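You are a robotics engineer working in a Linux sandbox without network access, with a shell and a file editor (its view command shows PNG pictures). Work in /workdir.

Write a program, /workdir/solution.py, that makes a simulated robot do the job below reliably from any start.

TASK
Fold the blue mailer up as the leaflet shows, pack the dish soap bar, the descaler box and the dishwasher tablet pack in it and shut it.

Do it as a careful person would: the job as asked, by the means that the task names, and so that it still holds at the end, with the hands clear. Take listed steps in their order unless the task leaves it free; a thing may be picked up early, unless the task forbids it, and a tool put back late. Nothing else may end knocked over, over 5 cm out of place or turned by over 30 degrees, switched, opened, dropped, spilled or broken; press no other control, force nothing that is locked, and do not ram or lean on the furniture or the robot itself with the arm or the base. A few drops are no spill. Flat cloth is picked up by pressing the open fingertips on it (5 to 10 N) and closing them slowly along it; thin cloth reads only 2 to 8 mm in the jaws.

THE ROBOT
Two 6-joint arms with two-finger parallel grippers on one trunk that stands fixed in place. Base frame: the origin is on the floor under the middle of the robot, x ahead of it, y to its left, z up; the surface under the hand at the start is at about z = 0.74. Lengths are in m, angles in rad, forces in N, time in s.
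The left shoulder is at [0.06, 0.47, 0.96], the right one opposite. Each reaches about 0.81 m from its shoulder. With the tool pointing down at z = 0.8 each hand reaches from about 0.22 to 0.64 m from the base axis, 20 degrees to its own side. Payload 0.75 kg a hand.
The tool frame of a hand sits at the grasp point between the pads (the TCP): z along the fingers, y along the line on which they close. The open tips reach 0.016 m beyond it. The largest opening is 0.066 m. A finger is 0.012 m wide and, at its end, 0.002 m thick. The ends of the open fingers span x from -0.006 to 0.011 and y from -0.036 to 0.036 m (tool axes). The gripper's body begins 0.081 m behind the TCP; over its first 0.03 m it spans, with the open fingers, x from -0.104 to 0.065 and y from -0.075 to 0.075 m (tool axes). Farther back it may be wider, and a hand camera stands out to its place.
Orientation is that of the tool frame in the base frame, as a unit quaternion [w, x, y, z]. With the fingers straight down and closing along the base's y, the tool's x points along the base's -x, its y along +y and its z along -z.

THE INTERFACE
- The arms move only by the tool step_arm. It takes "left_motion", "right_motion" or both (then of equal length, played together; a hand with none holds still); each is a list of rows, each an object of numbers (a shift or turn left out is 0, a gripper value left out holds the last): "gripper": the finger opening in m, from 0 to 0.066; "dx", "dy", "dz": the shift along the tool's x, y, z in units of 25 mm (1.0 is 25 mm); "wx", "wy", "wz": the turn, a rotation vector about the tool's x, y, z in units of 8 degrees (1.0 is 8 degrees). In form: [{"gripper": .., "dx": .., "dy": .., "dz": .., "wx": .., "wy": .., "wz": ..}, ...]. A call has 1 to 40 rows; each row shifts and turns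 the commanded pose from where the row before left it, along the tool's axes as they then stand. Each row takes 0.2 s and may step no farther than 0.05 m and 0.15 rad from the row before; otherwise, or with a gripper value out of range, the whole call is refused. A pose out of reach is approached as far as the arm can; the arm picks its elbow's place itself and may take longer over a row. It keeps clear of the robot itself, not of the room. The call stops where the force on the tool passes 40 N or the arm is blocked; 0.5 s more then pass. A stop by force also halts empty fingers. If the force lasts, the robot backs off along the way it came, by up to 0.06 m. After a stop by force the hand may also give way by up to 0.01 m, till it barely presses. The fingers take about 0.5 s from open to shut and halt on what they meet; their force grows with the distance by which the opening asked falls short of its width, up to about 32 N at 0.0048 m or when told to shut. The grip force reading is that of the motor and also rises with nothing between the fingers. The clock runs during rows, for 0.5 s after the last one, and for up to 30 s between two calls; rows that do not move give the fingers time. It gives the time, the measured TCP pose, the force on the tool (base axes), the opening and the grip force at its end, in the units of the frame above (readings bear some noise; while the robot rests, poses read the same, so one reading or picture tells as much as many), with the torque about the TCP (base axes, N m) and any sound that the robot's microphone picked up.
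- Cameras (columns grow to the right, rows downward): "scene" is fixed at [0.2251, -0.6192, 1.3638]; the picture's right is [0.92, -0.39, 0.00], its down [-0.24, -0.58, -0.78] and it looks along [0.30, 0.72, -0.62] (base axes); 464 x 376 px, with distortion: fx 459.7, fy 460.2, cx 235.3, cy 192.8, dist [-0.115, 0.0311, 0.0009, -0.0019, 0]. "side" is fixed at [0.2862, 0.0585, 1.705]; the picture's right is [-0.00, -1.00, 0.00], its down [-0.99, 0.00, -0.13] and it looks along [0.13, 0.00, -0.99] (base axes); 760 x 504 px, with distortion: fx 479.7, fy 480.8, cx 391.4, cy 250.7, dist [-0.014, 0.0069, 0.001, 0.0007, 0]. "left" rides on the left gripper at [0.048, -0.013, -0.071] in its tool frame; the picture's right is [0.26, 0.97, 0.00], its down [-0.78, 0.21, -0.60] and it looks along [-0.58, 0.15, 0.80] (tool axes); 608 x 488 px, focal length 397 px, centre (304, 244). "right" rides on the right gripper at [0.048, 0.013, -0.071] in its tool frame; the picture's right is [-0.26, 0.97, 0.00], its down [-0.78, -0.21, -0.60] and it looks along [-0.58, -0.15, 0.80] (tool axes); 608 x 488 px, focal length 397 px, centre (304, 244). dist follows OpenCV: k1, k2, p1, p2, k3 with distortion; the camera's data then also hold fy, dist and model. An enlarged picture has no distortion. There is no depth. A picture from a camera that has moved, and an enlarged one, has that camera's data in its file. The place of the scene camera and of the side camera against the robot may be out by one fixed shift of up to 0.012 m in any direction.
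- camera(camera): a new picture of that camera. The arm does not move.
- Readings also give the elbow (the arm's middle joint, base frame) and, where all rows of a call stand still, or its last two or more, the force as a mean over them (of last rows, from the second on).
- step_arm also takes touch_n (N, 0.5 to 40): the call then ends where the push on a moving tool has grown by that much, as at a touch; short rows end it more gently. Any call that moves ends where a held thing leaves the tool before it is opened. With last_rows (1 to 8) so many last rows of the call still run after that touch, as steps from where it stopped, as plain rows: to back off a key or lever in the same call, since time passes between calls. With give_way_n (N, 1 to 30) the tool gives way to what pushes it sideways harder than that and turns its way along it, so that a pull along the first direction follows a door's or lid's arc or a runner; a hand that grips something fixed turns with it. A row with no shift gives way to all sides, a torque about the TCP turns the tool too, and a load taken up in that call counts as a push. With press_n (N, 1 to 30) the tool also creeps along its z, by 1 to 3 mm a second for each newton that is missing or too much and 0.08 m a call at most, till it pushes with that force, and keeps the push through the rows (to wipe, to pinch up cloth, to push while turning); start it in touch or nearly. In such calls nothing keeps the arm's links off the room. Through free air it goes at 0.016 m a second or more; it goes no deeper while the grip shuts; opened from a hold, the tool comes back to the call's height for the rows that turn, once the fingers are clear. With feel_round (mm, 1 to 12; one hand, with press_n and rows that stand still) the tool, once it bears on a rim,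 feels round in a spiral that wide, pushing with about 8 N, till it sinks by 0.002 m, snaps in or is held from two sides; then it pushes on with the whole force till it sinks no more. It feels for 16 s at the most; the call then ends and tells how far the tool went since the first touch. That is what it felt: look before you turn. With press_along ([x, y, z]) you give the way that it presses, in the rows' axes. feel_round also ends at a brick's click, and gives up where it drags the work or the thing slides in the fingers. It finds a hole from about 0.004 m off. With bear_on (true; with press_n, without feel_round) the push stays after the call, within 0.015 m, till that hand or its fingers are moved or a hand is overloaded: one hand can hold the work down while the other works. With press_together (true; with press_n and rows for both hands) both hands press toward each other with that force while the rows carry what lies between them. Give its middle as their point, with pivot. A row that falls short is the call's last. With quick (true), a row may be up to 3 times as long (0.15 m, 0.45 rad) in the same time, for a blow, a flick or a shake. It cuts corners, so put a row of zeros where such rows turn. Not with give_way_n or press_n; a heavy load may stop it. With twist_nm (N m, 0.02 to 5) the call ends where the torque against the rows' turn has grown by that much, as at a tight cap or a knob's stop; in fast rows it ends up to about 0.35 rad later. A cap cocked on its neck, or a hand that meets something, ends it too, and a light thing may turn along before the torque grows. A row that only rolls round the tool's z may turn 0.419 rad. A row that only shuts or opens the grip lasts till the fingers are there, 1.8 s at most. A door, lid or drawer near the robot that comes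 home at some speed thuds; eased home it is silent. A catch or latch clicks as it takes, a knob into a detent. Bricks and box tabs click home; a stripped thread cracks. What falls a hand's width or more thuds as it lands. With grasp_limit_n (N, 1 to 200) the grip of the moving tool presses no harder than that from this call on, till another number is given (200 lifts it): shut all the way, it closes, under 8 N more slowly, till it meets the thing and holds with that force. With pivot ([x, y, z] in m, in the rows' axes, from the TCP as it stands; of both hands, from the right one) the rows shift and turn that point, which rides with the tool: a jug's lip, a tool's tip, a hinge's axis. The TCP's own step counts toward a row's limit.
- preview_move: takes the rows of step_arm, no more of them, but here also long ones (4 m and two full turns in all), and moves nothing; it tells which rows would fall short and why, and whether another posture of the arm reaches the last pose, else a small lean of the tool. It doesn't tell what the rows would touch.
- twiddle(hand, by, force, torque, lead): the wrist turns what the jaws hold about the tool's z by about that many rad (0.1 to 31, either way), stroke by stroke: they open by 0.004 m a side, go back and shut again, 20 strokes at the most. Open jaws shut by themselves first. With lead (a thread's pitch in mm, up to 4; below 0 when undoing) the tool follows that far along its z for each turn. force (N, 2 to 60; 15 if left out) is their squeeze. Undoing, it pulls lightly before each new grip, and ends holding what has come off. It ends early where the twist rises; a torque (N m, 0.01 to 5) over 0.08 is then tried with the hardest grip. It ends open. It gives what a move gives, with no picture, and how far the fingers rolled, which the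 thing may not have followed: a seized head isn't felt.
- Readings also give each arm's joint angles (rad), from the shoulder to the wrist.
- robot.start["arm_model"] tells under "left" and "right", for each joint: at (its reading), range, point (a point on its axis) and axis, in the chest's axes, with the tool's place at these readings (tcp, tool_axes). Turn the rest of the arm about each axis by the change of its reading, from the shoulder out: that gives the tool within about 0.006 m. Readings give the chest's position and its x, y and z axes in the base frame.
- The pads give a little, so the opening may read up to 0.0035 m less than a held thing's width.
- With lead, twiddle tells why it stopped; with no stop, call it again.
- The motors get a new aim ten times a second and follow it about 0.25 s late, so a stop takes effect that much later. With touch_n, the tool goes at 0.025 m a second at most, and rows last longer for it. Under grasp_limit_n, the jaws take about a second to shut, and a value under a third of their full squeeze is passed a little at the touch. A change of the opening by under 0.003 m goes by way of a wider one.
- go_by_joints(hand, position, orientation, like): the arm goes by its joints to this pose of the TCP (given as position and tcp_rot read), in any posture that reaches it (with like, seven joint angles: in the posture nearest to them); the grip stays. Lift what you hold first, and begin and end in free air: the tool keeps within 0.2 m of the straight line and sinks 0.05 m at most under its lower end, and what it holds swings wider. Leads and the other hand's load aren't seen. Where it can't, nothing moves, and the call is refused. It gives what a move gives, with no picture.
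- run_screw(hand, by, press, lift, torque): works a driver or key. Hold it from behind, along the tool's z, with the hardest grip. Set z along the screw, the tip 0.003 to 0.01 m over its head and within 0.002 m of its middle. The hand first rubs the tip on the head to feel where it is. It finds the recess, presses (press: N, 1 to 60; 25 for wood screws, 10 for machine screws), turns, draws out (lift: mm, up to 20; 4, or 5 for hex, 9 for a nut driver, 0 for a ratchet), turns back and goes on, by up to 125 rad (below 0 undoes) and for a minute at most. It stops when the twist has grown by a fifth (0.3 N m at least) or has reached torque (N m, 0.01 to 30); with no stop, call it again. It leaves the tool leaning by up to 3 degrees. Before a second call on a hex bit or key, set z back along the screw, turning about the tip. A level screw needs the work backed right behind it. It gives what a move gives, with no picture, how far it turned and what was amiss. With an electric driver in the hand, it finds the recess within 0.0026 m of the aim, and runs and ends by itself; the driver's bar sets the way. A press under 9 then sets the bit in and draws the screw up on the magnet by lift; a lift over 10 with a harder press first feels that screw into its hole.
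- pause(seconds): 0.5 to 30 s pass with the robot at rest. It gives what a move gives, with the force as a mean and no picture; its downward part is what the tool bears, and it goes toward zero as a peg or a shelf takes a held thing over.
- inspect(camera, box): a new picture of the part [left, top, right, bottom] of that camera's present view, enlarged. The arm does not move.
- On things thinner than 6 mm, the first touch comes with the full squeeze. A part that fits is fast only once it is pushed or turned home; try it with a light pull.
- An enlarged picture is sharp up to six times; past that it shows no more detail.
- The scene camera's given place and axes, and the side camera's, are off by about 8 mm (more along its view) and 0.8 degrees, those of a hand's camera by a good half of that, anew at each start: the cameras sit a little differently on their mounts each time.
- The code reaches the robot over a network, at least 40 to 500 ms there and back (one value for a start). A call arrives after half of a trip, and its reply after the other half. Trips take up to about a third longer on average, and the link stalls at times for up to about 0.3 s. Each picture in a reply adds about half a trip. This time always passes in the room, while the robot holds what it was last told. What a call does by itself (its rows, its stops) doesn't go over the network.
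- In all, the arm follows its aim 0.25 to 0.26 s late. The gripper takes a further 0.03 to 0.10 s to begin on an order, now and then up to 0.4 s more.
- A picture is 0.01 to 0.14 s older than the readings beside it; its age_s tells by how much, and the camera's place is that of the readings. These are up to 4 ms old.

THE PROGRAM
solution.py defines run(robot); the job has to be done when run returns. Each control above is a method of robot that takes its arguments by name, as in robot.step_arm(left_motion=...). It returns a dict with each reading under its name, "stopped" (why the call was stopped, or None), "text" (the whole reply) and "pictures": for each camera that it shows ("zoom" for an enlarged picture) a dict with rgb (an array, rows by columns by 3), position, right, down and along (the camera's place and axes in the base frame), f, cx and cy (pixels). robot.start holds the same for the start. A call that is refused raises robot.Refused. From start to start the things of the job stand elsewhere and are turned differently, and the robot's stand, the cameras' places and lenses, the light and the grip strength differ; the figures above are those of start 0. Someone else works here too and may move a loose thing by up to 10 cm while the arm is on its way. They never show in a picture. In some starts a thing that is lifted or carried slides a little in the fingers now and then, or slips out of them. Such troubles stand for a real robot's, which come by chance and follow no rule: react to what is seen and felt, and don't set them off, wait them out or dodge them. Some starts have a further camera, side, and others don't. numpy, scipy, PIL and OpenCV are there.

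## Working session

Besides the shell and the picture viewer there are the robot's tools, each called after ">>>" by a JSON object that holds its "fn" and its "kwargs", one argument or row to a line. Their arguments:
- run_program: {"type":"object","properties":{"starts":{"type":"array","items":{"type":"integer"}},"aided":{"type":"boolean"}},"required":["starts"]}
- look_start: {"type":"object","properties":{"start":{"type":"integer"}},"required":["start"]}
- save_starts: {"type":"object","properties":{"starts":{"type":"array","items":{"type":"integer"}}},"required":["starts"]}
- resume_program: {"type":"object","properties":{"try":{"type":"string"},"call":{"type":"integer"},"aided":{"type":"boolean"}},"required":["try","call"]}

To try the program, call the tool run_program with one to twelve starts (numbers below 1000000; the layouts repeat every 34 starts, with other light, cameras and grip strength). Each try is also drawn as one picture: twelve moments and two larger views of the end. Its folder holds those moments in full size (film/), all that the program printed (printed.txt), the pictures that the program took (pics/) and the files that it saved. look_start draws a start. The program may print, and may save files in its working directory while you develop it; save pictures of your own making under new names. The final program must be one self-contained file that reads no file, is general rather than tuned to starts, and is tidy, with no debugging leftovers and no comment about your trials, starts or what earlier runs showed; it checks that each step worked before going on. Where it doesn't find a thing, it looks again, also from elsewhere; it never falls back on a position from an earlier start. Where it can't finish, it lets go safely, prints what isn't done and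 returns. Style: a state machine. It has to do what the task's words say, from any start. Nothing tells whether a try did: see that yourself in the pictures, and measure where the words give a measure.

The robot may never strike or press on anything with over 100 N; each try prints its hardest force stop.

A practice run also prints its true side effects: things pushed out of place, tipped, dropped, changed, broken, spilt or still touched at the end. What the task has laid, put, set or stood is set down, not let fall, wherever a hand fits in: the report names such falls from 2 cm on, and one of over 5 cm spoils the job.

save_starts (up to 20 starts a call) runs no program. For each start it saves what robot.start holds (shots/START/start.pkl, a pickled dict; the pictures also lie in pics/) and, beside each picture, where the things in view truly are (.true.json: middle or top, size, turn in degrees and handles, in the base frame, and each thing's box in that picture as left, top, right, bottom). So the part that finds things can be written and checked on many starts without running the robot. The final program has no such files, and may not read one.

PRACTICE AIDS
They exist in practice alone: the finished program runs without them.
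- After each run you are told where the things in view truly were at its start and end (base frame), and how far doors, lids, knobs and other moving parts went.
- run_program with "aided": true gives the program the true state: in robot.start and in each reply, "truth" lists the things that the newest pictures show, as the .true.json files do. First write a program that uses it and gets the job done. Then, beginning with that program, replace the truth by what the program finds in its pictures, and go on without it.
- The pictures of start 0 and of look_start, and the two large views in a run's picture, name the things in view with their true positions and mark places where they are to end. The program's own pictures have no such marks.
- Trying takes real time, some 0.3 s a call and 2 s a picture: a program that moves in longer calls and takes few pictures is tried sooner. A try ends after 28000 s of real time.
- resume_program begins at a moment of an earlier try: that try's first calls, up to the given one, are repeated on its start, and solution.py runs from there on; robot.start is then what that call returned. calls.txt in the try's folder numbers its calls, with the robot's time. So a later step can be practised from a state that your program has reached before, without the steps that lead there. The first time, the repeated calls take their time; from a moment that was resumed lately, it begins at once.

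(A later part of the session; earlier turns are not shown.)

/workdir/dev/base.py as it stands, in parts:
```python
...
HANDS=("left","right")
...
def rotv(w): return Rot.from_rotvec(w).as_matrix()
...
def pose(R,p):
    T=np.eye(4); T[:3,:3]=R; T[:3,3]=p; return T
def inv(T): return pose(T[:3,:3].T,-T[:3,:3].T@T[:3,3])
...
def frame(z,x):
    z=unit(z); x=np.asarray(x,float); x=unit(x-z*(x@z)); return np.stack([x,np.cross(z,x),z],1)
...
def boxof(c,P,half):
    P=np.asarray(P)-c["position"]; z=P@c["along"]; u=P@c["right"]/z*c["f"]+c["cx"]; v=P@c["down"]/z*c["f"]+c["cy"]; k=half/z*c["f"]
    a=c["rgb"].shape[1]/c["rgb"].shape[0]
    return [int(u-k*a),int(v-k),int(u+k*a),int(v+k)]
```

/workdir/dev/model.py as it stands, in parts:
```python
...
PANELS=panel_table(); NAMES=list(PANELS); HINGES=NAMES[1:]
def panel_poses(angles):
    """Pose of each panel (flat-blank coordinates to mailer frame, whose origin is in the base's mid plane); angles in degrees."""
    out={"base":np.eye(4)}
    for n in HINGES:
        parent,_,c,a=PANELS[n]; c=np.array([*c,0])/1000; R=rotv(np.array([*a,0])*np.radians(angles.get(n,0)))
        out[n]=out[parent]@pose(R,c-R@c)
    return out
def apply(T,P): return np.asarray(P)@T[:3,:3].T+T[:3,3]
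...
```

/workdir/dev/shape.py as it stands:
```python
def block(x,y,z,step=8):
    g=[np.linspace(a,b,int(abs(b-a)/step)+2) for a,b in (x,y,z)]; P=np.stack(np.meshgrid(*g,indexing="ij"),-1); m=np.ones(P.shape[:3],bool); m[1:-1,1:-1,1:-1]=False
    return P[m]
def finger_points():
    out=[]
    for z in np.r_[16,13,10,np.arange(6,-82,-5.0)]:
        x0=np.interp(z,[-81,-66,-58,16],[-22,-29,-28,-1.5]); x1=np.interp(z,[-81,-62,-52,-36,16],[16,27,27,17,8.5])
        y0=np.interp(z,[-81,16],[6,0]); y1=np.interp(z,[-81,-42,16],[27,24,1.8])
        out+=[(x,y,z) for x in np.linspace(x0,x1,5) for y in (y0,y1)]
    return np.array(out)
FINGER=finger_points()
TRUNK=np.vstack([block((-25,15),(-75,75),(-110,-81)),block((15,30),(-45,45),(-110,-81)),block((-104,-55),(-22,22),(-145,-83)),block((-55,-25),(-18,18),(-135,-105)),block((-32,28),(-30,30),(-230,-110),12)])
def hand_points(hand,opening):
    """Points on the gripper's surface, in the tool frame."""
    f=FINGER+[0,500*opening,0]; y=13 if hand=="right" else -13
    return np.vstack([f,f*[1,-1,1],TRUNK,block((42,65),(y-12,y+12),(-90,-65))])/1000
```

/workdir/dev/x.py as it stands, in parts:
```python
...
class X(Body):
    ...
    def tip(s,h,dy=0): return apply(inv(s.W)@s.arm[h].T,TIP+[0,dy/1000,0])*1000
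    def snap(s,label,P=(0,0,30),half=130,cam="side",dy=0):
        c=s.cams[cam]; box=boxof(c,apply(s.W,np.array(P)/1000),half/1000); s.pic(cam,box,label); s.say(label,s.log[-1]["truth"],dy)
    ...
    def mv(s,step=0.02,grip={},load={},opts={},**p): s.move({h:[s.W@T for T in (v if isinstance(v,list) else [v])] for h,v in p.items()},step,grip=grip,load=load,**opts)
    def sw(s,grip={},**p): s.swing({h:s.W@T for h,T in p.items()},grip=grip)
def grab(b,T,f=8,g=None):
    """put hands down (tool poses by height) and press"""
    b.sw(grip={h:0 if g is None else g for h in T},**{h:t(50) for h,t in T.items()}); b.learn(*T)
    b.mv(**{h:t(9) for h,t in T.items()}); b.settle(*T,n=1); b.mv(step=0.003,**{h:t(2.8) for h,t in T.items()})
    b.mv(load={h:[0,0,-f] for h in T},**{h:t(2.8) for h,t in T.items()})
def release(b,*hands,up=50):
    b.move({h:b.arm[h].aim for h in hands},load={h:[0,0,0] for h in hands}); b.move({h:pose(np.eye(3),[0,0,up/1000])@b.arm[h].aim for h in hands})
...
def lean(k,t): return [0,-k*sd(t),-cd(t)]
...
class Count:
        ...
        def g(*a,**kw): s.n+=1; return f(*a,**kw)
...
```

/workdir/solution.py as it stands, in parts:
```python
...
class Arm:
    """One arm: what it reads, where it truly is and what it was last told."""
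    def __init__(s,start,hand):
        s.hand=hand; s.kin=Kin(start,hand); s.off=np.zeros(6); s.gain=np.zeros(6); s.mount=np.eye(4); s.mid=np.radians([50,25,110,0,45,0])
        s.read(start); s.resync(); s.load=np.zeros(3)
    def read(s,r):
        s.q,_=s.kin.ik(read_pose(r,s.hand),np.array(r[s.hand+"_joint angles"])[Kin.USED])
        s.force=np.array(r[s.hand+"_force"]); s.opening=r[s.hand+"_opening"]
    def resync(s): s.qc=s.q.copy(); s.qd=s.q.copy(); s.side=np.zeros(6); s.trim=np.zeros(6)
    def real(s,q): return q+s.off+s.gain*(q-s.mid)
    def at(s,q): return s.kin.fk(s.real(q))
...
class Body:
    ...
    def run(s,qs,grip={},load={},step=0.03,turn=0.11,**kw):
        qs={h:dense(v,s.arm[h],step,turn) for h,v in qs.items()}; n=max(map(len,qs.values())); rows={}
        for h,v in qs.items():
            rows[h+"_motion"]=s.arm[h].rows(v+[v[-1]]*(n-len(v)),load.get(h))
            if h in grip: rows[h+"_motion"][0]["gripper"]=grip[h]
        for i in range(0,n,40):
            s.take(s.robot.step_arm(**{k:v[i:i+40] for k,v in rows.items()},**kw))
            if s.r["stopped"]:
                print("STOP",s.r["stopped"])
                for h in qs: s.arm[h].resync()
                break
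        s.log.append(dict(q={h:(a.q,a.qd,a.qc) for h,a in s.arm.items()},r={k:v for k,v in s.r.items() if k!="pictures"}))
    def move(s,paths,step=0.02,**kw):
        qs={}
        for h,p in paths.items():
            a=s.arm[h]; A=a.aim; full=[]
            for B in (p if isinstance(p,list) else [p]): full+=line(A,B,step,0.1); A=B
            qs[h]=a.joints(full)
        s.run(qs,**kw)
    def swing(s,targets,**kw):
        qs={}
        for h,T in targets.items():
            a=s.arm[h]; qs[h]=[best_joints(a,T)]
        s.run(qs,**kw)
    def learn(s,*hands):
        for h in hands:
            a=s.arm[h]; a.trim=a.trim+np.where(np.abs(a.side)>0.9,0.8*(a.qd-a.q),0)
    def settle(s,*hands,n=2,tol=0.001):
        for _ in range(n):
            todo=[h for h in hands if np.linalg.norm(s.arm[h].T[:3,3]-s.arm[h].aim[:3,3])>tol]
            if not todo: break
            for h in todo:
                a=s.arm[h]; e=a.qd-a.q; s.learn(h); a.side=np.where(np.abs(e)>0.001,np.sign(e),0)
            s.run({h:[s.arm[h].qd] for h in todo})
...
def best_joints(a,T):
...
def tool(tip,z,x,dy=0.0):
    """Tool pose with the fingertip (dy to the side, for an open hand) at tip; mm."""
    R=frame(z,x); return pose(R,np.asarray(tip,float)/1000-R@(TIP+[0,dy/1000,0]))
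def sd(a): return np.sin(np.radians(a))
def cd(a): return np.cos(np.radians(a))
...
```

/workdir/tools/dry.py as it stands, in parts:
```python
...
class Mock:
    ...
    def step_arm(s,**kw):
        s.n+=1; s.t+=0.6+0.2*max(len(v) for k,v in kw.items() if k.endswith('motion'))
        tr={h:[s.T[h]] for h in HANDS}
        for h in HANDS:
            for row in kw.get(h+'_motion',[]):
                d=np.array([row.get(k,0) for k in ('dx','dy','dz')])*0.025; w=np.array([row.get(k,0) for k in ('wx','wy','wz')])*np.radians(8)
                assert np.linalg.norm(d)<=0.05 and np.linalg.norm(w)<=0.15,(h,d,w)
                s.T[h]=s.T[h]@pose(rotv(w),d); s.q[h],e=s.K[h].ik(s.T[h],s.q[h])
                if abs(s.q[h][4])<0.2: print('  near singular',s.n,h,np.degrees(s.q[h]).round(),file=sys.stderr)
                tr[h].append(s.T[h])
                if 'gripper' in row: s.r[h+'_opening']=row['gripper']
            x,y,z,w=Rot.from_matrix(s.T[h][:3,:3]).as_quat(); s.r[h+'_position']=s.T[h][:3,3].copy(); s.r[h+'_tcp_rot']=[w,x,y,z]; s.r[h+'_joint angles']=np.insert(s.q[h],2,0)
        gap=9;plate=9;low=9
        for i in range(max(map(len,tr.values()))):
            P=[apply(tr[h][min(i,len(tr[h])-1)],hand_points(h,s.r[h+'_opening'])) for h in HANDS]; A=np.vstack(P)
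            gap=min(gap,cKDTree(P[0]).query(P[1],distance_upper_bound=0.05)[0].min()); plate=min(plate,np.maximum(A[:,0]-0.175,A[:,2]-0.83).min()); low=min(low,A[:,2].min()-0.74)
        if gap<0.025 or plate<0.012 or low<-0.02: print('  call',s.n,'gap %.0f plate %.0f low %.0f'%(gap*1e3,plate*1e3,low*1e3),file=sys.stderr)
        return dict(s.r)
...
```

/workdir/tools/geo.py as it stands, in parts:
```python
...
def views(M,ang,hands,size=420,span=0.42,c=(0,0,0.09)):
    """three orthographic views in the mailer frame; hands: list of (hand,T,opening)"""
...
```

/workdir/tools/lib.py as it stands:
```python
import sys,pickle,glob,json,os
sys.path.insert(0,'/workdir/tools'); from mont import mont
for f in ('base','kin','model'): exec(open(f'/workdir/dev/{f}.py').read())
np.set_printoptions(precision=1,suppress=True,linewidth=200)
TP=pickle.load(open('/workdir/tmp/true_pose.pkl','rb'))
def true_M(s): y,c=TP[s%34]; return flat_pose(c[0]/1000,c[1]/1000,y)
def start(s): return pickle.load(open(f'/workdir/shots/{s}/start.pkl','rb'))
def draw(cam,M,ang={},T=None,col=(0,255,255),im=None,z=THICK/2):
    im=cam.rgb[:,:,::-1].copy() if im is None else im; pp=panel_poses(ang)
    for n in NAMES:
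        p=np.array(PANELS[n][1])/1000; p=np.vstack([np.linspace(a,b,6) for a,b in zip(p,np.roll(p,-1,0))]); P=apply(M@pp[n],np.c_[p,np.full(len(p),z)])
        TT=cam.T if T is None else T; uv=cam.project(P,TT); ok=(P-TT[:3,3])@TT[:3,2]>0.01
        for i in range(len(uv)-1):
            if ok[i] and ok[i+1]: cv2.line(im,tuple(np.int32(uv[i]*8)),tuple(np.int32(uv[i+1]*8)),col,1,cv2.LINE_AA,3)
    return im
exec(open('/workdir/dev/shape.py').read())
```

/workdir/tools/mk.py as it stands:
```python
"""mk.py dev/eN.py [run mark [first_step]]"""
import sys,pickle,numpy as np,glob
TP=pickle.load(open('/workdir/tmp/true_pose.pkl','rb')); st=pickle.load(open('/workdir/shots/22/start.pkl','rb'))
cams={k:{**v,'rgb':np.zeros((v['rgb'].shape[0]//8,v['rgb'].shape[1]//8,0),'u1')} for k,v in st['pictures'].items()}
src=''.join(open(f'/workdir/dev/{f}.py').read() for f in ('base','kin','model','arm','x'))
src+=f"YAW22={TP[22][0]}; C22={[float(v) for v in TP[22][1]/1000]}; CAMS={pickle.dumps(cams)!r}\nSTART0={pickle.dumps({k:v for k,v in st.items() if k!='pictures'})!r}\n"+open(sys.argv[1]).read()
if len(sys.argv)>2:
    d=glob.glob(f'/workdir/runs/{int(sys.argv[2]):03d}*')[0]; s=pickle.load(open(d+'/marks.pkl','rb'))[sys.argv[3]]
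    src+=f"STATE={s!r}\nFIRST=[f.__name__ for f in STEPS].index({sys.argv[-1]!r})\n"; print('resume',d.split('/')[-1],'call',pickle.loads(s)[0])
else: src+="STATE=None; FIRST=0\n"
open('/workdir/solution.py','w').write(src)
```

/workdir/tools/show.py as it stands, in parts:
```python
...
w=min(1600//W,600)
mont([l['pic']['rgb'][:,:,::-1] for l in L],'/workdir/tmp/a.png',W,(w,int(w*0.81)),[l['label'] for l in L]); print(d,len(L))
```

```bash
cd /workdir
cat > tools/des.py <<'E'
exec(open('/workdir/tools/lib.py').read()); exec(open('/workdir/dev/arm.py').read()); exec(open('/workdir/tools/geo.py').read())
ST=start(22); ARM={h:Arm(ST,h) for h in HANDS}; W=pose(np.eye(3),[0.365,0,0.74]); MID=pose(np.eye(3),[0,0,0.0014])
def fine(h,g):
    P=hand_points(h,g); return P
def signed(P,ang):
    """per panel: (gap mm, index of the nearest hand point); a negative gap means the hand has points on both sides"""
    pp=panel_poses(ang); out={}
    for n in NAMES:
        Q=apply(inv(MID@pp[n]),P)*1000; poly=np.array(PANELS[n][1]); a=poly; b=np.roll(poly,-1,0); d=b-a
        t=np.clip(((Q[:,None,:2]-a)*d).sum(2)/(d*d).sum(1),0,1); e=np.linalg.norm(Q[:,None,:2]-a-t[...,None]*d,axis=2).min(1)
        ins=(((a[:,1]>Q[:,1:2])!=(b[:,1]>Q[:,1:2]))&(Q[:,:1]<a[:,0]+(Q[:,1:2]-a[:,1])*d[:,0]/np.where(d[:,1]==0,1e-9,d[:,1]))).sum(1)%2==1
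        e0=e.copy(); e[ins]=0; g=np.hypot(e,np.maximum(np.abs(Q[:,2])-1.4,0)); i=g.argmin(); gap=g[i]
        near=ins&(np.abs(Q[:,2])<5)
        if near.any() and Q[near,2].min()<0<Q[near,2].max(): i=np.flatnonzero(near)[e0[near].argmax()]; gap=-e0[i]
        out[n]=(gap,i)
    return out
def chk(h,T,g,ang,label='',lim=10,other=None):
    L=hand_points(h,g); P=apply(T,L); o=[]
    for n,(gap,i) in signed(P,ang).items():
        if gap<lim: o.append('%s %.0f@(%d,%d,%d)'%(n.replace('left ','L').replace('right ','R'),gap,*L[i]*1000))
    try: q=np.degrees(best_joints(ARM[h],W@T)).round().astype(int); qs=str(q[3:])
    except RuntimeError as e: qs='UNREACH '+str(e)[-40:]
    A=apply(W,P); far=L[:,2]<-0.03; pl=np.maximum(A[:,0]-0.175,A[:,2]-0.83).min()*1000
    s=' oth %.0f'%(cKDTree(P).query(apply(other[1],hand_points(other[0],other[2])))[0].min()*1000) if other else ''
    print(label,h[0],qs,'tab %.0f'%(P[far,2].min()*1000),'plate %.0f'%pl if pl<40 else '','xmax %.0f'%(P[:,0].max()*1000),s,'|','; '.join(o))
def azel(az,e): return [cd(e)*cd(az),cd(e)*sd(az),-sd(e)]
def pic(items,out='/workdir/tmp/a.png',**k): cv2.imwrite(out,np.vstack([views(np.eye(4),a,hs,**k) for a,hs in items]))
E
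cat > tmp/t.py <<'E'
exec(open('/workdir/tools/des.py').read())
H1=tool([15,-5,2.8],azel(-80,48),[-1,0,0]); H1b=tool([15,-5,2.8],azel(-80,48),[1,0,0])
for a in (0,50,75,90,100):
    chk('left',H1,0,{'back':a},f'hold1 {a}'); chk('left',H1b,0,{'back':a},f'hold1 flipped {a}')
print()
for a in (0,20,40,60,75,90):
    r=50; T=tool([45.5+r*cd(a)+4*sd(a),-85,1.4+r*sd(a)-1*cd(a)],azel(90,33),[-cd(a/3),0,-sd(a/3)],-33)
    chk('right',T,0.066,{'back':a,'right back ear':35},f'st1 {a}',other=('left',H1b,0))
print()
for az,e,x in ((-40,45,[1,0,0]),(-40,45,[-1,0,0]),(-50,42,[1,0,0]),(-30,50,[1,0,0]),(-45,45,[0,0,1]),(-45,45,[0,0,-1])):
  H2=tool([-38,-20,2.8],azel(az,e),x)
  for a in (110,120,130): chk('left',H2,0,{'back':a},f'hold2 {az} {e} {x} {a}')
E
python3 tmp/t.py
```

```text
hold1 0 l [ 82  21 -24] tab 24  xmax 110  | base -38@(10,5,6)
hold1 flipped 0 l [ 85  20 154] tab 23  xmax 67  | base -40@(-5,-5,6)
hold1 50 l [ 82  21 -24] tab 24  xmax 110  | base -38@(10,5,6); lid 2@(-104,7,-83); Lwing -23@(-104,22,-98)
hold1 flipped 50 l [ 85  20 154] tab 23  xmax 67  | base -40@(-5,-5,6)
hold1 75 l [ 82  21 -24] tab 24  xmax 110  | base -38@(10,5,6); back 5@(-55,22,-83); lid -23@(-62,-22,-83); Lback ear 7@(-55,22,-83); Lwing -12@(-76,22,-129)
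hold1 flipped 75 l [ 85  20 154] tab 23  xmax 67  | base -40@(-5,-5,6); back -9@(57,-25,-65); lid -11@(65,-1,-71); Lback ear 2@(57,-25,-77); Lwing -7@(65,-13,-90)
hold1 90 l [ 82  21 -24] tab 24  xmax 110  | base -38@(10,5,6); back 6@(-28,4,-64); lid 0@(-40,-18,-105); Lwing -20@(-40,10,-135)
hold1 flipped 90 l [ 85  20 154] tab 23  xmax 67  | base -40@(-5,-5,6); back -11@(42,-19,-65); lid -11@(49,-1,-77); Lback ear 2@(42,-25,-77); Lwing -6@(49,-13,-90)
hold1 100 l [ 82  21 -24] tab 24  xmax 110  | base -38@(10,5,6); back -22@(-24,24,-49); lid -43@(-18,-43,-81); tuck 2@(-18,-75,-110); Lback ear 2@(-25,27,-81); Lwing -22@(-25,3,-127)
hold1 flipped 100 l [ 85  20 154] tab 23  xmax 67  | base -40@(-5,-5,6); back 3@(30,-22,-81); lid -44@(30,45,-81); tuck 7@(15,75,-110); Lback ear 4@(30,-30,-81); Lwing 0@(30,7,-110)

st1 0 r [ 86  48 -39] tab 10  xmax 203  oth 90 | back 5@(-1,-33,16); Rback ear 2@(-1,-33,16)
st1 20 r [ 85  47 -43] tab 26  xmax 200  oth 87 | back 5@(-1,-33,16); Rback ear 2@(8,-33,16); Rwing 10@(-6,-33,1)
st1 40 r [ 86  47 -49] tab 41  xmax 190  oth 82 | back 5@(3,-33,16); Rback ear 2@(8,-33,16); Rwing 7@(-12,-34,-14)
st1 60 r [ 87  46 -55] tab 51  xmax 174  oth 70 | back 5@(3,-33,16); Rback ear 2@(8,-33,16); Rwing 9@(-12,-34,-14)
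st1 75 r [ 89  46 -61] tab 56  xmax 158  oth 63 | back 6@(6,-33,16); Rback ear 2@(8,-33,16)
st1 90 r [ 91  45 -68] tab 58  xmax 141  oth 59 | back 6@(6,-33,16); lid 10@(-14,35,-19); Rback ear 2@(8,-33,16); Rwing 4@(-19,36,-34)

hold2 -40 45 [1, 0, 0] 110 l [-106   21   -1] tab 12 plate -26 xmax -30  | base -12@(8,0,16); front 0@(-3,-4,10)
hold2 -40 45 [1, 0, 0] 120 l [-106   21   -1] tab 12 plate -26 xmax -30  | base -12@(8,0,16); front 0@(-3,-4,10)
hold2 -40 45 [1, 0, 0] 130 l [-106   21   -1] tab 12 plate -26 xmax -30  | base -12@(8,0,16); front 0@(-3,-4,10); lid 0@(65,-1,-90); Lwing 10@(65,-25,-90)
hold2 -40 45 [-1, 0, 0] 110 l UNREACH 8] [  69.   42.  102. -106.   21.  178.] tab 21 plate 28 xmax -1  | base -12@(-1,0,16); front 0@(9,4,10); lid -18@(-104,-7,-83); tuck 1@(-104,-22,-98); Lwing 5@(-104,14,-83)
hold2 -40 45 [-1, 0, 0] 120 l UNREACH 8] [  69.   42.  102. -106.   21.  178.] tab 21 plate 28 xmax -1  | base -12@(-1,0,16); front 0@(9,4,10); lid -22@(-83,0,-83); tuck -18@(-83,-22,-121); Lwing -6@(-90,22,-98)
hold2 -40 45 [-1, 0, 0] 130 l UNREACH 8] [  69.   42.  102. -106.   21.  178.] tab 21 plate 28 xmax -1  | base -12@(-1,0,16); front 0@(9,4,10); lid -22@(-62,7,-83); tuck -25@(-55,-22,-121); Lwing -2@(-69,22,-106)
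hold2 -50 42 [1, 0, 0] 110 l [-141   20   34] tab 9 plate -19 xmax -23  | base -12@(8,0,16); front 0@(-3,-4,10); Lfront ear 7@(-25,-75,-81)
hold2 -50 42 [1, 0, 0] 120 l [-141   20   34] tab 9 plate -19 xmax -23  | base -12@(8,0,16); front 0@(-3,-4,10); Lfront ear 7@(-25,-75,-81)
hold2 -50 42 [1, 0, 0] 130 l [-141   20   34] tab 9 plate -19 xmax -23  | base -12@(8,0,16); front 0@(-3,-4,10); lid 0@(65,-1,-90); Lfront ear 7@(-25,-75,-81); Lwing 5@(65,-13,-90)
hold2 -30 50 [1, 0, 0] 110 l [-73  26 -38] tab 15 plate -27 xmax -32  | base -12@(8,0,16); front 0@(-3,-4,10)
hold2 -30 50 [1, 0, 0] 120 l [-73  26 -38] tab 15 plate -27 xmax -32  | base -12@(8,0,16); front 0@(-3,-4,10)
hold2 -30 50 [1, 0, 0] 130 l [-73  26 -38] tab 15 plate -27 xmax -32  | base -12@(8,0,16); front 0@(-3,-4,10); lid -33@(65,-19,-65); tuck 5@(57,-1,-90)
hold2 -45 45 [0, 0, 1] 110 l [-119   18  -43] tab -3 plate 2 xmax -28  | base -11@(8,-1,16); front 0@(-3,4,10)
hold2 -45 45 [0, 0, 1] 120 l [-119   18  -43] tab -3 plate 2 xmax -28  | base -11@(8,-1,16); front 0@(-3,4,10)
hold2 -45 45 [0, 0, 1] 130 l [-119   18  -43] tab -3 plate 2 xmax -28  | base -11@(8,-1,16); front 0@(-3,4,10); lid -25@(57,-25,-65); tuck -9@(65,-1,-90); Lwing 2@(15,-75,-110)
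hold2 -45 45 [0, 0, -1] 110 l [-116   17  133] tab 17 plate 28 xmax -18  | base -11@(-1,1,16); front 0@(9,-4,10); tuck 8@(-104,22,-83)
hold2 -45 45 [0, 0, -1] 120 l [-116   17  133] tab 17 plate 28 xmax -18  | base -11@(-1,1,16); front 0@(9,-4,10); lid 2@(-83,22,-83); tuck -28@(-83,22,-114)
hold2 -45 45 [0, 0, -1] 130 l [-116   17  133] tab 17 plate 28 xmax -18  | base -11@(-1,1,16); front 0@(9,-4,10); lid -22@(-25,51,-81); tuck -27@(-55,0,-114); Lwing -12@(-11,75,-102)
```

```bash
cd /workdir && cat >> dev/x.py <<'E'
HAND={1:"left",-1:"right"}
def side(k,x,u,z,e,g=66,az=0,roll=0,flip=1):
    """hand of side k, pointing inward at elevation e; the lower fingertip at (x,k*u,z)"""
    d=[sd(az)*cd(e),-k*cd(az)*cd(e),-sd(e)]; R=frame(d,[-flip,0,0])@rotv([0,0,np.radians(k*roll)])
    return tool([x,k*u,z],d,R[:,0],k*flip*g/2)
def span(k,x,u,z,t): return tool([x,k*u,z+5*sd(t)],lean(k,t),[0,k,0])
def go1(b,k,path,load=None,g=None,step=0.02,**kw):
    h=HAND[k]; b.mv(step=step,grip={} if g is None else {h:g/1000},load={} if load is None else {h:load},opts=kw,**{h:path})
def sw1(b,k,T,g=None): h=HAND[k]; b.sw(grip={} if g is None else {h:g/1000},**{h:T}); b.learn(h)
def hold2(b,k,x,u,t,f): grab(b,{HAND[k]:lambda z:span(k,x,u,z,t)},f,0.066)
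def look(b,label,k=-1,P=(0,0,40),half=170,g=66,cam="side"):
    b.dyl=g/2 if k==1 else 0; b.snap(label,P,half,cam,dy=-g/2 if k==-1 else 0)
def truth_of(b,name,P):
    b.pic("side",boxof(b.cams["side"],P,0.12)); t=[t for t in b.log.pop()["truth"] or [] if t["name"]==name]
    return t[0] if t else dict(centre=P,yaw=0)
def carry(b,k,name,P,to,yaw):
    t=truth_of(b,name,P); h=HAND[k]; a=t["yaw"]%180+90
    def at(p,a,z): return pose(frame([0,0,-1],[cd(a),sd(a),0]),[p[0],p[1],0.74+z/1000])
    a=(a+90-180+k*-40+90)%180-90+180+k*40
    b.swing({h:at(t["centre"],a,80)},grip={h:0.066}); b.learn(h); b.move({h:at(t["centre"],a,19)}); b.move({h:b.arm[h].aim},grip={h:0.0})
    b.move({h:[at(t["centre"],a,70),at(to,yaw,70),at(to,yaw,20)]}); b.move({h:b.arm[h].aim},grip={h:0.066}); b.move({h:at(to,yaw,90)})
def pry(b,k,x,hinge,r,peak=45,e=33):
    u=hinge+r; go1(b,k,side(k,x,u+7,8,e)); b.settle(HAND[k])
    go1(b,k,[side(k,x,u+4,0.7,e),side(k,x,u-1,0.7,e)],step=0.003); go1(b,k,[side(k,x,u-1,0.7,e)]*2,load=[0,-k*4,0])
    go1(b,k,[side(k,x,hinge+(r-1)*cd(a),1+(r-1)*sd(a),e) for a in np.arange(5,peak+1,5)],load=[0,-k*4,-1])
    look(b,"pried",k)
    go1(b,k,[side(k,x,hinge+(r+2)*cd(a),1+(r+2)*sd(a),e) for a in np.arange(peak-8,10,-8)]+[side(k,x,u+8,10,e),side(k,x,u+8,3,e)],load=[0,0,0]); look(b,"off",k)
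def heave(b,k,s,r,hinge,end,peak,f,e=33):
    at=lambda a,u:side(k,s*(45.5+r*cd(a)+4*sd(a)),u,1.2+r*sd(a),e)
    go1(b,k,[at(0,end+6)]); go1(b,k,[at(0,hinge+6)],step=0.01); look(b,"under",k)
    go1(b,k,[at(2,hinge+6)],load=[0,-k*2,f]); go1(b,k,[at(a,hinge+6) for a in np.arange(5,peak+1,5)],load=[-s*f*sd(peak),-k*2,f*cd(peak)]); look(b,"heaved",k)
    go1(b,k,[at(a,hinge+8) for a in np.arange(peak-10,peak/2-12,-8)],load=[0,0,0]); go1(b,k,at(peak/2-14,end+25)); look(b,"off",k)
E
cat > dev/e6.py <<'E'
def park(b):
    carry(b,-1,"dishwasher tablet pack",[0.476,-0.189,0.748],[0.26,-0.30],180)
def hold(b):
    sw1(b,-1,side(-1,-72,135,60,33),66); hold2(b,1,0,0,25,18)
def front1(b):
    pry(b,-1,-72,79.9,41); heave(b,-1,-1,50,79.9,121,50,3)
def back1(b):
    go1(b,-1,[side(-1,-90,150,50,33),side(-1,159,150,50,33)]); pry(b,-1,159,72.3,53.3); heave(b,-1,1,113,72.3,126,50,1.5)
def holdf(b):
    release(b,"left",up=80); go1(b,1,span(1,0,180,80,28)); hold2(b,1,0,180,28,20); look(b,"held")
def bk(a,u,r=113,off=0): 
    e=np.interp(a,[90,150],[25,50]); d=2+5*sd(a)+off
    return side(-1,45.5+r*cd(a)+d*sd(a),u,1.4+r*sd(a)-d*cd(a),e,0)
def back2(b):
    go1(b,-1,side(-1,150,160,50,25,0),g=0); go1(b,-1,[bk(16,140),bk(16,78)]); look(b,"under",g=0)
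    U=lambda a:np.interp(a,[50,100],[78,62])
    for lo,hi in ((20,90),(100,140),(150,175)):
        go1(b,-1,[bk(a,U(a)) for a in [*np.arange(lo,hi,10),hi]],load=[-1.5*sd(hi),0,1.5*cd(hi)]); look(b,f"at{hi}",g=0)
    go1(b,-1,[bk(a,62) for a in np.arange(165,70,-10)],load=[0,0,0],step=0.03); look(b,"off",g=0); go1(b,-1,bk(75,150))
STEPS=[park,hold,front1,back1,holdf,back2]
E
python3 tools/mk.py dev/e6.py 11 hold park && python3 tools/dry.py 2>&1 | grep -v "gap 9000 plate [2-9]\|gap 9000 plate 1[0-9][0-9]"
```

```text
resume 011_start22 call 9
  call 18 gap 42 plate 46 low -28
  call 19 gap 42 plate 48 low -28
  call 22 gap 50 plate 29 low -28
  call 23 gap 26 plate 27 low -28
  call 24 gap 26 plate 27 low -28
dry ok 54 calls 83 s
```

>>> {"fn": "resume_program", "kwargs": {
  "try": "011_start22",
  "call": 9,
  "aided": true
}}

```text
start 22: the program ran to its end; ended at 98 s after 71 calls; force stops 1, the hardest at 40 N; side effects: parcel left side is still touched; picture: runs/016_start22/film.png
truly, at the start (base frame, m): blue mailer middle [0.305, 0.025, 0.741], turned -91.0 degrees; dish soap bar middle [0.287, 0.337, 0.749], turned -31.0 degrees; blue mailer inside top [0.309, 0.025, 0.743], turned -91.0 degrees; descaler box middle [0.521, 0.192, 0.748], turned -110.0 degrees; dishwasher tablet pack middle [0.476, -0.189, 0.748], turned -54.0 degrees; vent tube middle [0.442, 0.425, 0.8], turned -90.0 degrees; vent tube middle [0.372, 0.425, 0.8], turned -90.0 degrees; vent tube middle [0.512, 0.425, 0.8], turned -90.0 degrees; blue mailer right wall top middle [0.303, -0.125, 0.741], turned to -0.0 degrees (shut 90.0, open 0.0); blue mailer right outer wall middle [0.304, -0.09, 0.741], turned to -0.0 degrees (shut 90.0, open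 0.0); blue mailer right back ear middle [0.379, -0.075, 0.741], turned to 0.0 degrees (shut 90.0, open 0.0); blue mailer right inner wall middle [0.303, -0.159, 0.741], turned to -0.0 degrees (shut 90.0, open 0.0); blue mailer right front ear middle [0.229, -0.074, 0.741], turned to -0.0 degrees (shut 90.0, open 0.0); blue mailer right lid wing middle [0.456, -0.071, 0.741], turned to 0.0 degrees (shut 90.0, open 0.0); blue mailer back wall middle [0.382, 0.024, 0.741], turned to -0.0 degrees (shut 90.0, open 0.0); blue mailer front wall middle [0.228, 0.026, 0.741], turned to 0.0 degrees (shut 90.0, open 0.0)
truly, at the end (base frame, m): blue mailer middle [0.355, 0.05, 0.742], turned -90.0 degrees; dish soap bar middle [0.287, 0.337, 0.749], turned -31.0 degrees; blue mailer inside top [0.359, 0.05, 0.743], turned -90.0 degrees; descaler box middle [0.516, 0.215, 0.748], turned -113.0 degrees; dishwasher tablet pack middle [0.261, -0.299, 0.748], turned 0.0 degrees; blue mailer left wall top middle [0.354, 0.2, 0.741], turned to 0.9 degrees (shut 90.0, open 0.0); blue mailer left outer wall middle [0.354, 0.165, 0.741], turned to -0.1 degrees (shut 90.0, open 0.0); blue mailer left inner wall middle [0.354, 0.234, 0.742], turned to -0.1 degrees (shut 90.0, open 0.0); blue mailer left back ear middle [0.43, 0.15, 0.742], turned to 0.2 degrees (shut 90.0, open 0.0); blue mailer left front ear middle [0.279, 0.149, 0.742], turned to 0.2 degrees (shut 90.0, open 0.0); blue mailer left lid wing middle [0.506, 0.145, 0.742], turned to 0.1 degrees (shut 90.0, open 0.0); blue mailer back wall middle [0.432, 0.05, 0.742], turned to -0.0 degrees (shut 90.0, open 0.0); blue mailer right inner wall middle [0.355, -0.134, 0.742], turned to -0.1 degrees (shut 90.0, open 0.0);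 blue mailer front wall middle [0.278, 0.05, 0.742], turned to 0.3 degrees (shut 90.0, open 0.0); blue mailer right back ear middle [0.431, -0.05, 0.742], turned to 0.1 degrees (shut 90.0, open 0.0); blue mailer right wall top middle [0.355, -0.1, 0.742], turned to 0.1 degrees (shut 90.0, open 0.0)
truly, parts that move: blue mailer right wall top turns from 90 (shut) to 0 (open) degrees: -0 at the start, -0 to 0.3 on the way, 0.1 at the end; blue mailer right outer wall turns from 90 (shut) to 0 (open) degrees: -0 at the start, -0 to 0.3 on the way, -0 at the end; blue mailer right back ear turns from 90 (shut) to 0 (open) degrees: 0 at the start, 0 to 0.1 on the way, 0.1 at the end; blue mailer right inner wall turns from 90 (shut) to 0 (open) degrees: -0 at the start, -0.1 to -0 on the way, -0.1 at the end; blue mailer right front ear turns from 90 (shut) to 0 (open) degrees: -0 at the start, -0 to 1.7 on the way, 1.6 at the end; blue mailer right lid wing turns from 90 (shut) to 0 (open) degrees: 0 at the start, 0 to 0.1 on the way, -0 at the end; blue mailer back wall turns from 90 (shut) to 0 (open) degrees: -0 at the start, -0 to -0 on the way, -0 at the end; blue mailer front wall turns from 90 (shut) to 0 (open) degrees: 0 at the start, 0 to 0.3 on the way, 0.3 at the end
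pried L 1 -2 5 / 0 -1 18 R -78 -103 29 / -1 -2 -2 | M[0 1 1] y1 t0
off L 1 -2 5 / 0 -1 18 R -71 -128 3 / -3 -0 2 | M[0 1 1] y1 t0
STOP stopped in row 5 (right hand): the force on the tool passed its limit at 40 N (the readings are from after the stop); the commanded pose is now the measured one
under L 3 1 6 / -1 3 3 R -93 -115 0 / -0 -0 1 | M[1 4 1] y0 t0
heaved L 4 1 6 / -1 1 0 R -72 -87 42 / -1 -1 -3 | M[ 3 25  2] y-5 t0 Rfront ear=2
off L 4 1 6 / -0 1 0 R -97 -147 10 / 2 2 -3 | M[ 3 25  2] y-5 t0 Rfront ear=2
pried L 3 0 6 / 0 1 -0 R 143 -90 36 / -1 -0 -2 | M[ 0 30  2] y-4 t0 Rfront ear=2
off L 3 0 6 / -1 0 1 R 161 -133 7 / -2 0 2 | M[ 0 30  2] y-4 t0 Rfront ear=2
under L 3 0 6 / -0 -1 1 R 162 -80 4 / -4 -4 3 | M[-8 47  2] y0 t0 Rfront ear=2
heaved L 3 -0 6 / 0 0 0 R 111 -64 90 / 5 3 -2 | M[-8 47  2] y0 t0 Rfront ear=2
off L 3 -0 6 / -1 0 0 R 157 -152 20 / 6 1 -2 | M[-8 47  2] y0 t0 Rfront ear=2
held L 2 177 5 / 2 -4 16 R 157 -153 22 / 2 2 -1 | M[-8 48  2] y0 t0
under L 2 177 5 / 1 -3 17 R 155 -76 31 / -4 -3 2 | M[-8 48  2] y0 t0
at90 L 2 177 5 / 1 -2 16 R 45 -59 111 / 2 1 -2 | M[-8 48  2] y0 t0
at140 L 2 177 6 / 2 -2 18 R -42 -60 78 / 2 2 -2 | M[-8 48  2] y0 t0 Rfront ear=2
at175 L 2 177 6 / 1 -2 17 R -65 -62 15 / 2 0 0 | M[-8 48  2] y0 t0 Rfront ear=2
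off L 2 177 6 / 2 -3 18 R 82 -63 111 / -3 -2 2 | M[-8 48  2] y0 t0
marks {'park': 9, 'hold': 16, 'front1': 22, 'back1': 40, 'holdf': 59, 'back2': 68, 'end': 80}
```

```bash
cd /workdir && cat > dev/e7.py <<'E'
def ang(b,name,P):
    for cam in ("side","scene"):
        b.pic(cam,boxof(b.cams[cam],apply(b.W,np.array(P)/1000),0.06)); T=b.log[-1]["truth"] or []
        t=[t["now"] for t in T if t["name"]=="blue mailer "+name]
        if t: return t[0]
    return -99
def test(b):
    k=-1;x=-72;u=120; a=b.arm["right"]; tip=lambda:b.tip("right",-33)
    for e in (33,45,60,75):
        go1(b,k,side(k,x,u+7,15,e)); go1(b,k,side(k,x,u+6,6,e)); b.settle("right")
        for D,N in ((0,4),(3,4),(3,7)):
            go1(b,k,[side(k,x,u+5,3,e),side(k,x,u+3,0.7,e)],step=0.003); go1(b,k,side(k,x,u+3,0.7,e),load=[0,0,-D]); p0=tip()
            go1(b,k,[side(k,x,u-1,0.7,e)]*2,load=[0,N,-D]); p1=tip(); f1=a.force
            go1(b,k,[side(k,x,u-1,z,e) for z in (2,4,5.5)],load=[0,N,1]); p2=tip()
            print("e",e,"D",D,"N",N,"down",p0[1:],"push",p1[1:],f1[1:],"lift",p2[1:],a.force[1:],"ear",ang(b,"right front ear",(x,-100,0)))
            go1(b,k,side(k,x,u+6,6,e),load=[0,0,0])
            if ang(b,"right front ear",(x,-100,0))>1.5:
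                go1(b,k,[side(k,x,u+6,15,e),side(k,x,u-10,15,e),side(k,x,u-10,2,e),side(k,x,u-10,15,e),side(k,x,u+6,15,e),side(k,x,u+6,6,e)]); print("flattened",ang(b,"right front ear",(x,-100,0)))
STEPS=[test]
E
python3 tools/mk.py dev/e7.py 16 front1 test && python3 tools/dry.py 2>&1 | grep -v "gap 9000 plate [2-9]\|gap 9000 plate 1[0-9][0-9]" | tail -5
```

```text
resume 016_start22 call 22
  call 73 gap 3 plate 58 low -28
  call 74 gap 3 plate 46 low -28
  call 75 gap 6 plate 46 low -28
  call 76 gap 6 plate 48 low -28
dry ok 76 calls 78 s
```

>>> {"fn": "resume_program", "kwargs": {
  "try": "016_start22",
  "call": 22,
  "aided": true
}}

```text
start 22: the program ran to its end; ended at 109 s after 95 calls; force stops 0; side effects: parcel is still touched; picture: runs/017_start22/film.png
truly, at the start (base frame, m): blue mailer middle [0.305, 0.025, 0.741], turned -91.0 degrees; dish soap bar middle [0.287, 0.337, 0.749], turned -31.0 degrees; blue mailer inside top [0.309, 0.025, 0.743], turned -91.0 degrees; descaler box middle [0.521, 0.192, 0.748], turned -110.0 degrees; dishwasher tablet pack middle [0.476, -0.189, 0.748], turned -54.0 degrees; vent tube middle [0.442, 0.425, 0.8], turned -90.0 degrees; vent tube middle [0.372, 0.425, 0.8], turned -90.0 degrees; vent tube middle [0.512, 0.425, 0.8], turned -90.0 degrees; blue mailer right wall top middle [0.303, -0.125, 0.741], turned to -0.0 degrees (shut 90.0, open 0.0); blue mailer right outer wall middle [0.304, -0.09, 0.741], turned to -0.0 degrees (shut 90.0, open 0.0); blue mailer right back ear middle [0.379, -0.075, 0.741], turned to 0.0 degrees (shut 90.0, open 0.0); blue mailer right inner wall middle [0.303, -0.159, 0.741], turned to -0.0 degrees (shut 90.0, open 0.0); blue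 mailer right front ear middle [0.229, -0.074, 0.741], turned to -0.0 degrees (shut 90.0, open 0.0); blue mailer right lid wing middle [0.456, -0.071, 0.741], turned to 0.0 degrees (shut 90.0, open 0.0); blue mailer back wall middle [0.382, 0.024, 0.741], turned to -0.0 degrees (shut 90.0, open 0.0); blue mailer front wall middle [0.228, 0.026, 0.741], turned to 0.0 degrees (shut 90.0, open 0.0)
truly, at the end (base frame, m): blue mailer middle [0.363, 0.005, 0.741], turned -91.0 degrees; dish soap bar middle [0.287, 0.337, 0.749], turned -31.0 degrees; blue mailer inside top [0.367, 0.005, 0.743], turned -91.0 degrees; descaler box middle [0.521, 0.192, 0.748], turned -110.0 degrees; dishwasher tablet pack middle [0.261, -0.299, 0.748], turned 0.0 degrees; blue mailer right front ear middle [0.286, -0.093, 0.742], turned to 0.5 degrees (shut 90.0, open 0.0); blue mailer right outer wall middle [0.361, -0.11, 0.742], turned to 0.1 degrees (shut 90.0, open 0.0); blue mailer back wall middle [0.44, 0.003, 0.742], turned to 0.0 degrees (shut 90.0, open 0.0); blue mailer front wall middle [0.286, 0.006, 0.742], turned to 0.3 degrees (shut 90.0, open 0.0); blue mailer right wall top middle [0.36, -0.145, 0.742], turned to 0.2 degrees (shut 90.0, open 0.0); blue mailer right inner wall middle [0.359, -0.179, 0.742], turned to -0.0 degrees (shut 90.0, open 0.0); blue mailer left outer wall middle [0.365, 0.12, 0.742], turned to 0.4 degrees (shut 90.0, open 0.0); blue mailer left back ear middle [0.44, 0.103, 0.742], turned to 0.2 degrees (shut 90.0, open 0.0); blue mailer left front ear middle [0.29, 0.106, 0.742], turned to 0.3 degrees (shut 90.0, open 0.0); blue mailer right back ear middle [0.436, -0.096, 0.742], turned to 0.1 degrees (shut 90.0, open 0.0); blue mailer left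 wall top middle [0.366, 0.155, 0.742], turned to 0.8 degrees (shut 90.0, open 0.0)
truly, parts that move: blue mailer right wall top turns from 90 (shut) to 0 (open) degrees: -0 at the start, -0 to 0.3 on the way, 0.2 at the end; blue mailer right outer wall turns from 90 (shut) to 0 (open) degrees: -0 at the start, -0 to 0.1 on the way, 0.1 at the end; blue mailer right back ear turns from 90 (shut) to 0 (open) degrees: 0 at the start, 0 to 0.1 on the way, 0.1 at the end; blue mailer right inner wall turns from 90 (shut) to 0 (open) degrees: -0 at the start, -0 to -0 on the way, -0 at the end; blue mailer right front ear turns from 90 (shut) to 0 (open) degrees: -0 at the start, -0 to 6.1 on the way, 0.5 at the end; blue mailer right lid wing turns from 90 (shut) to 0 (open) degrees: 0 at the start, 0 to 0 on the way, 0 at the end; blue mailer back wall turns from 90 (shut) to 0 (open) degrees: -0 at the start, -0 to 0.1 on the way, 0 at the end; blue mailer front wall turns from 90 (shut) to 0 (open) degrees: 0 at the start, 0 to 0.3 on the way, 0.3 at the end
e 33 D 0 N 4 down [-123.     0.7] push [-118.6    0.7] [-8.9  5.8] lift [-118.1    4.5] [-2.2 -3.4] ear 5.5
e 33 D 3 N 4 down [-122.4    0.4] push [-120.     0.5] [-9.4  8. ] lift [-118.    4.] [-2.9 -2.1] ear 5.2
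e 33 D 3 N 7 down [-121.4    0.3] push [-118.1    0.5] [-14.6  10.1] lift [-117.4    3.3] [-5.9 -2.6] ear 4.7
e 45 D 0 N 4 down [-122.1    0.5] push [-117.     0.9] [-8.4  6. ] lift [-116.7    4.1] [-5.1 -3.2] ear 4.4
e 45 D 3 N 4 down [-122.     0.4] push [-120.2    0.3] [-11.8  13.7] lift [-116.6    3.6] [-3.8 -4.3] ear 3.9
e 45 D 3 N 7 down [-122.3    0.5] push [-116.6    0.8] [-9.4  5.4] lift [-116.     2.3] [-8.1 -3.4] ear 3.0
e 60 D 0 N 4 down [-123.5    0.4] push [-116.3    1. ] [-7.1  1.4] lift [-111.     7.1] [-0.8 -2.2] ear 1.2
e 60 D 3 N 4 down [-122.8   -0. ] push [-118.4    0.2] [-4.7  2.8] lift [-116.    4.] [-2.3 -2.4] ear 6.1
e 60 D 3 N 7 down [-122.9    0.1] push [-114.9   -0. ] [-10.2   6.3] lift [-114.8    2.5] [-8.3 -1.9] ear 2.8
e 75 D 0 N 4 down [-122.7   -0.2] push [-114.8    0.2] [-6.2  2.2] lift [-114.7    3.2] [-4.2 -2.9] ear 4.6
e 75 D 3 N 4 down [-121.3   -0.3] push [-115.4   -0.2] [-4.5  3.7] lift [-114.8    3.6] [-2.5 -2.4] ear 6.0
e 75 D 3 N 7 down [-121.4   -0.4] push [-114.4   -0.3] [-10.1   3.8] lift [-113.8    1.8] [-9.8 -2.2] ear 3.4
marks {'test': 22, 'end': 117}
```

```bash
cd /workdir && python3 - <<'E'
s=open('dev/arm.py').read()
s=s.replace("s.read(start); s.resync(); s.load=np.zeros(3)","s.read(start); s.resync()").replace("s.trim=np.zeros(6)\n","s.trim=np.zeros(6); s.load=np.zeros(3)\n").replace("""                for h in qs: s.arm[h].resync()
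                break""","""                for a in s.arm.values(): a.resync()
                raise RuntimeError("stopped")""")
open('dev/arm.py','w').write(s)
s=open('dev/x.py').read()
a=s.index("    go1(b,k,[side(k,x,u+4,0.7,e)"); z=s.index('    look(b,"pried",k)')
s=s[:a]+"""    go1(b,k,[side(k,x,u+5,3,e),side(k,x,u+3,0.5,e)],step=0.003); go1(b,k,side(k,x,u+3,0.5,e),load=[0,0,-3]); go1(b,k,[side(k,x,u-1,0.5,e)]*2,load=[0,-k*N,-3])
    at=lambda a:side(k,x,hinge+(r-1)*cd(a),1+(r-1)*sd(a),e)
    go1(b,k,[at(a) for a in (3,6,10)],load=[0,-k*N,0.5]); go1(b,k,[at(a) for a in np.arange(15,peak+1,5)],load=[0,-k*4,-2])
"""+s[z:]
s=s.replace("def pry(b,k,x,hinge,r,peak=45,e=33)","def pry(b,k,x,hinge,r,peak=45,e=33,N=6.5)").replace("1.2+r*sd(a),e)","1.6+r*sd(a),e)")
open('dev/x.py','w').write(s)
E
python3 tools/mk.py dev/e6.py 16 front1 && python3 tools/dry.py 2>&1 | tail -1
```

```text
resume 016_start22 call 22
dry ok 46 calls 65 s
```

>>> {"fn": "resume_program", "kwargs": {
  "try": "016_start22",
  "call": 22,
  "aided": true
}}

```text
start 22: the program crashed; ended at 47 s after 12 calls; force stops 1, the hardest at 43 N; side effects: parcel is still touched; parcel right front ear is still touched; picture: runs/018_start22/film.png
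truly, at the start (base frame, m): blue mailer middle [0.305, 0.025, 0.741], turned -91.0 degrees; dish soap bar middle [0.287, 0.337, 0.749], turned -31.0 degrees; blue mailer inside top [0.309, 0.025, 0.743], turned -91.0 degrees; descaler box middle [0.521, 0.192, 0.748], turned -110.0 degrees; dishwasher tablet pack middle [0.476, -0.189, 0.748], turned -54.0 degrees; vent tube middle [0.442, 0.425, 0.8], turned -90.0 degrees; vent tube middle [0.372, 0.425, 0.8], turned -90.0 degrees; vent tube middle [0.512, 0.425, 0.8], turned -90.0 degrees; blue mailer right wall top middle [0.303, -0.125, 0.741], turned to -0.0 degrees (shut 90.0, open 0.0); blue mailer right outer wall middle [0.304, -0.09, 0.741], turned to -0.0 degrees (shut 90.0, open 0.0); blue mailer right back ear middle [0.379, -0.075, 0.741], turned to 0.0 degrees (shut 90.0, open 0.0); blue mailer right inner wall middle [0.303, -0.159, 0.741], turned to -0.0 degrees (shut 90.0, open 0.0); blue mailer right front ear middle [0.229, -0.074, 0.741], turned to -0.0 degrees (shut 90.0, open 0.0); blue mailer right lid wing middle [0.456, -0.071, 0.741], turned to 0.0 degrees (shut 90.0, open 0.0); blue mailer back wall middle [0.382, 0.024, 0.741], turned to -0.0 degrees (shut 90.0, open 0.0); blue mailer front wall middle [0.228, 0.026, 0.741], turned to 0.0 degrees (shut 90.0, open 0.0)
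truly, at the end (base frame, m): blue mailer middle [0.365, 0.007, 0.741], turned -90.0 degrees; dish soap bar middle [0.287, 0.337, 0.749], turned -31.0 degrees; blue mailer inside top [0.369, 0.007, 0.743], turned -90.0 degrees; descaler box middle [0.521, 0.192, 0.748], turned -110.0 degrees; dishwasher tablet pack middle [0.261, -0.299, 0.748], turned 0.0 degrees; blue mailer right front ear middle [0.29, -0.093, 0.742], turned to 0.1 degrees (shut 90.0, open 0.0); blue mailer back wall middle [0.443, 0.007, 0.742], turned to 0.0 degrees (shut 90.0, open 0.0); blue mailer front wall middle [0.289, 0.007, 0.742], turned to 0.1 degrees (shut 90.0, open 0.0); blue mailer right outer wall middle [0.365, -0.108, 0.742], turned to 0.3 degrees (shut 90.0, open 0.0); blue mailer right wall top middle [0.365, -0.143, 0.742], turned to 0.2 degrees (shut 90.0, open 0.0); blue mailer left outer wall middle [0.366, 0.122, 0.742], turned to 0.2 degrees (shut 90.0, open 0.0); blue mailer right inner wall middle [0.365, -0.177, 0.742], turned to -0.0 degrees (shut 90.0, open 0.0); blue mailer left back ear middle [0.441, 0.106, 0.742], turned to 0.2 degrees (shut 90.0, open 0.0); blue mailer left front ear middle [0.29, 0.107, 0.742], turned to 0.3 degrees (shut 90.0, open 0.0); blue mailer right back ear middle [0.441, -0.093, 0.742], turned to 0.1 degrees (shut 90.0, open 0.0); blue mailer left wall top middle [0.366, 0.157, 0.742], turned to 0.8 degrees (shut 90.0, open 0.0)
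truly, parts that move: blue mailer right wall top turns from 90 (shut) to 0 (open) degrees: -0 at the start, -0 to 0.3 on the way, 0.2 at the end; blue mailer right outer wall turns from 90 (shut) to 0 (open) degrees: -0 at the start, -0 to 0.3 on the way, 0.3 at the end; blue mailer right back ear turns from 90 (shut) to 0 (open) degrees: 0 at the start, 0 to 0.1 on the way, 0.1 at the end; blue mailer right inner wall turns from 90 (shut) to 0 (open) degrees: -0 at the start, -0 to -0 on the way, -0 at the end; blue mailer right front ear turns from 90 (shut) to 0 (open) degrees: -0 at the start, -0 to 10 on the way, 0.1 at the end; blue mailer right lid wing turns from 90 (shut) to 0 (open) degrees: 0 at the start, 0 to 0 on the way, 0 at the end; blue mailer back wall turns from 90 (shut) to 0 (open) degrees: -0 at the start, -0 to -0 on the way, 0 at the end; blue mailer front wall turns from 90 (shut) to 0 (open) degrees: 0 at the start, 0 to 0.2 on the way, 0.1 at the end
pried L 1 -1 6 / 1 -2 19 R -78 -103 28 / 0 -1 -2 | M[0 1 1] y0 t0 Rfront ear=2
off L 1 -1 6 / 1 -2 20 R -71 -128 3 / -2 -0 1 | M[0 1 1] y0 t0 Rfront ear=2
STOP stopped in row 5 (right hand): the force on the tool passed its limit at 43 N (the readings are from after the stop); the commanded pose is now the measured one
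marks {'front1': 22}
Traceback (most recent call last):
  File "solution.py", line 318, in run
    marks[f.__name__]=freeze(b); f(b)
                                 ~^^^
  File "solution.py", line 362, in front1
    pry(b,-1,-72,79.9,41); heave(b,-1,-1,50,79.9,121,50,3)
                           ~~~~~^^^^^^^^^^^^^^^^^^^^^^^^^^
  File "solution.py", line 352, in heave
    go1(b,k,[at(0,end+6)]); go1(b,k,[at(0,hinge+6)],step=0.01); look(b,"under",k)
                            ~~~^^^^^^^^^^^^^^^^^^^^^^^^^^^^^^^
  File "solution.py", line 329, in go1
    h=HAND[k]; b.mv(step=step,grip={} if g is None else {h:g/1000},load={} if load is None else {h:load},opts=kw,**{h:path})
               ~~~~^^^^^^^^^^^^^^^^^^^^^^^^^^^^^^^^^^^^^^^^^^^^^^^^^^^^^^^^^^^^^^^^^^^^^^^^^^^^^^^^^^^^^^^^^^^^^^^^^^^^^^^^^
  File "solution.py", line 283, in mv
    def mv(s,step=0.02,grip={},load={},opts={},**p): s.move({h:[s.W@T for T in (v if isinstance(v,list) else [v])] for h,v in p.items()},step,grip=grip,load=load,**opts)
                                                     ~~~~~~^^^^^^^^^^^^^^^^^^^^^^^^^^^^^^^^^^^^^^^^^^^^^^^^^^^^^^^^^^^^^^^^^^^^^^^^^^^^^^^^^^^^^^^^^^^^^^^^^^^^^^^^^^^^^^
  File "solution.py", line 228, in move
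    s.run(qs,**kw)
    ~~~~~^^^^^^^^^
  File "solution.py", line 220, in run
    raise RuntimeError("stopped")
RuntimeError: stopped
```

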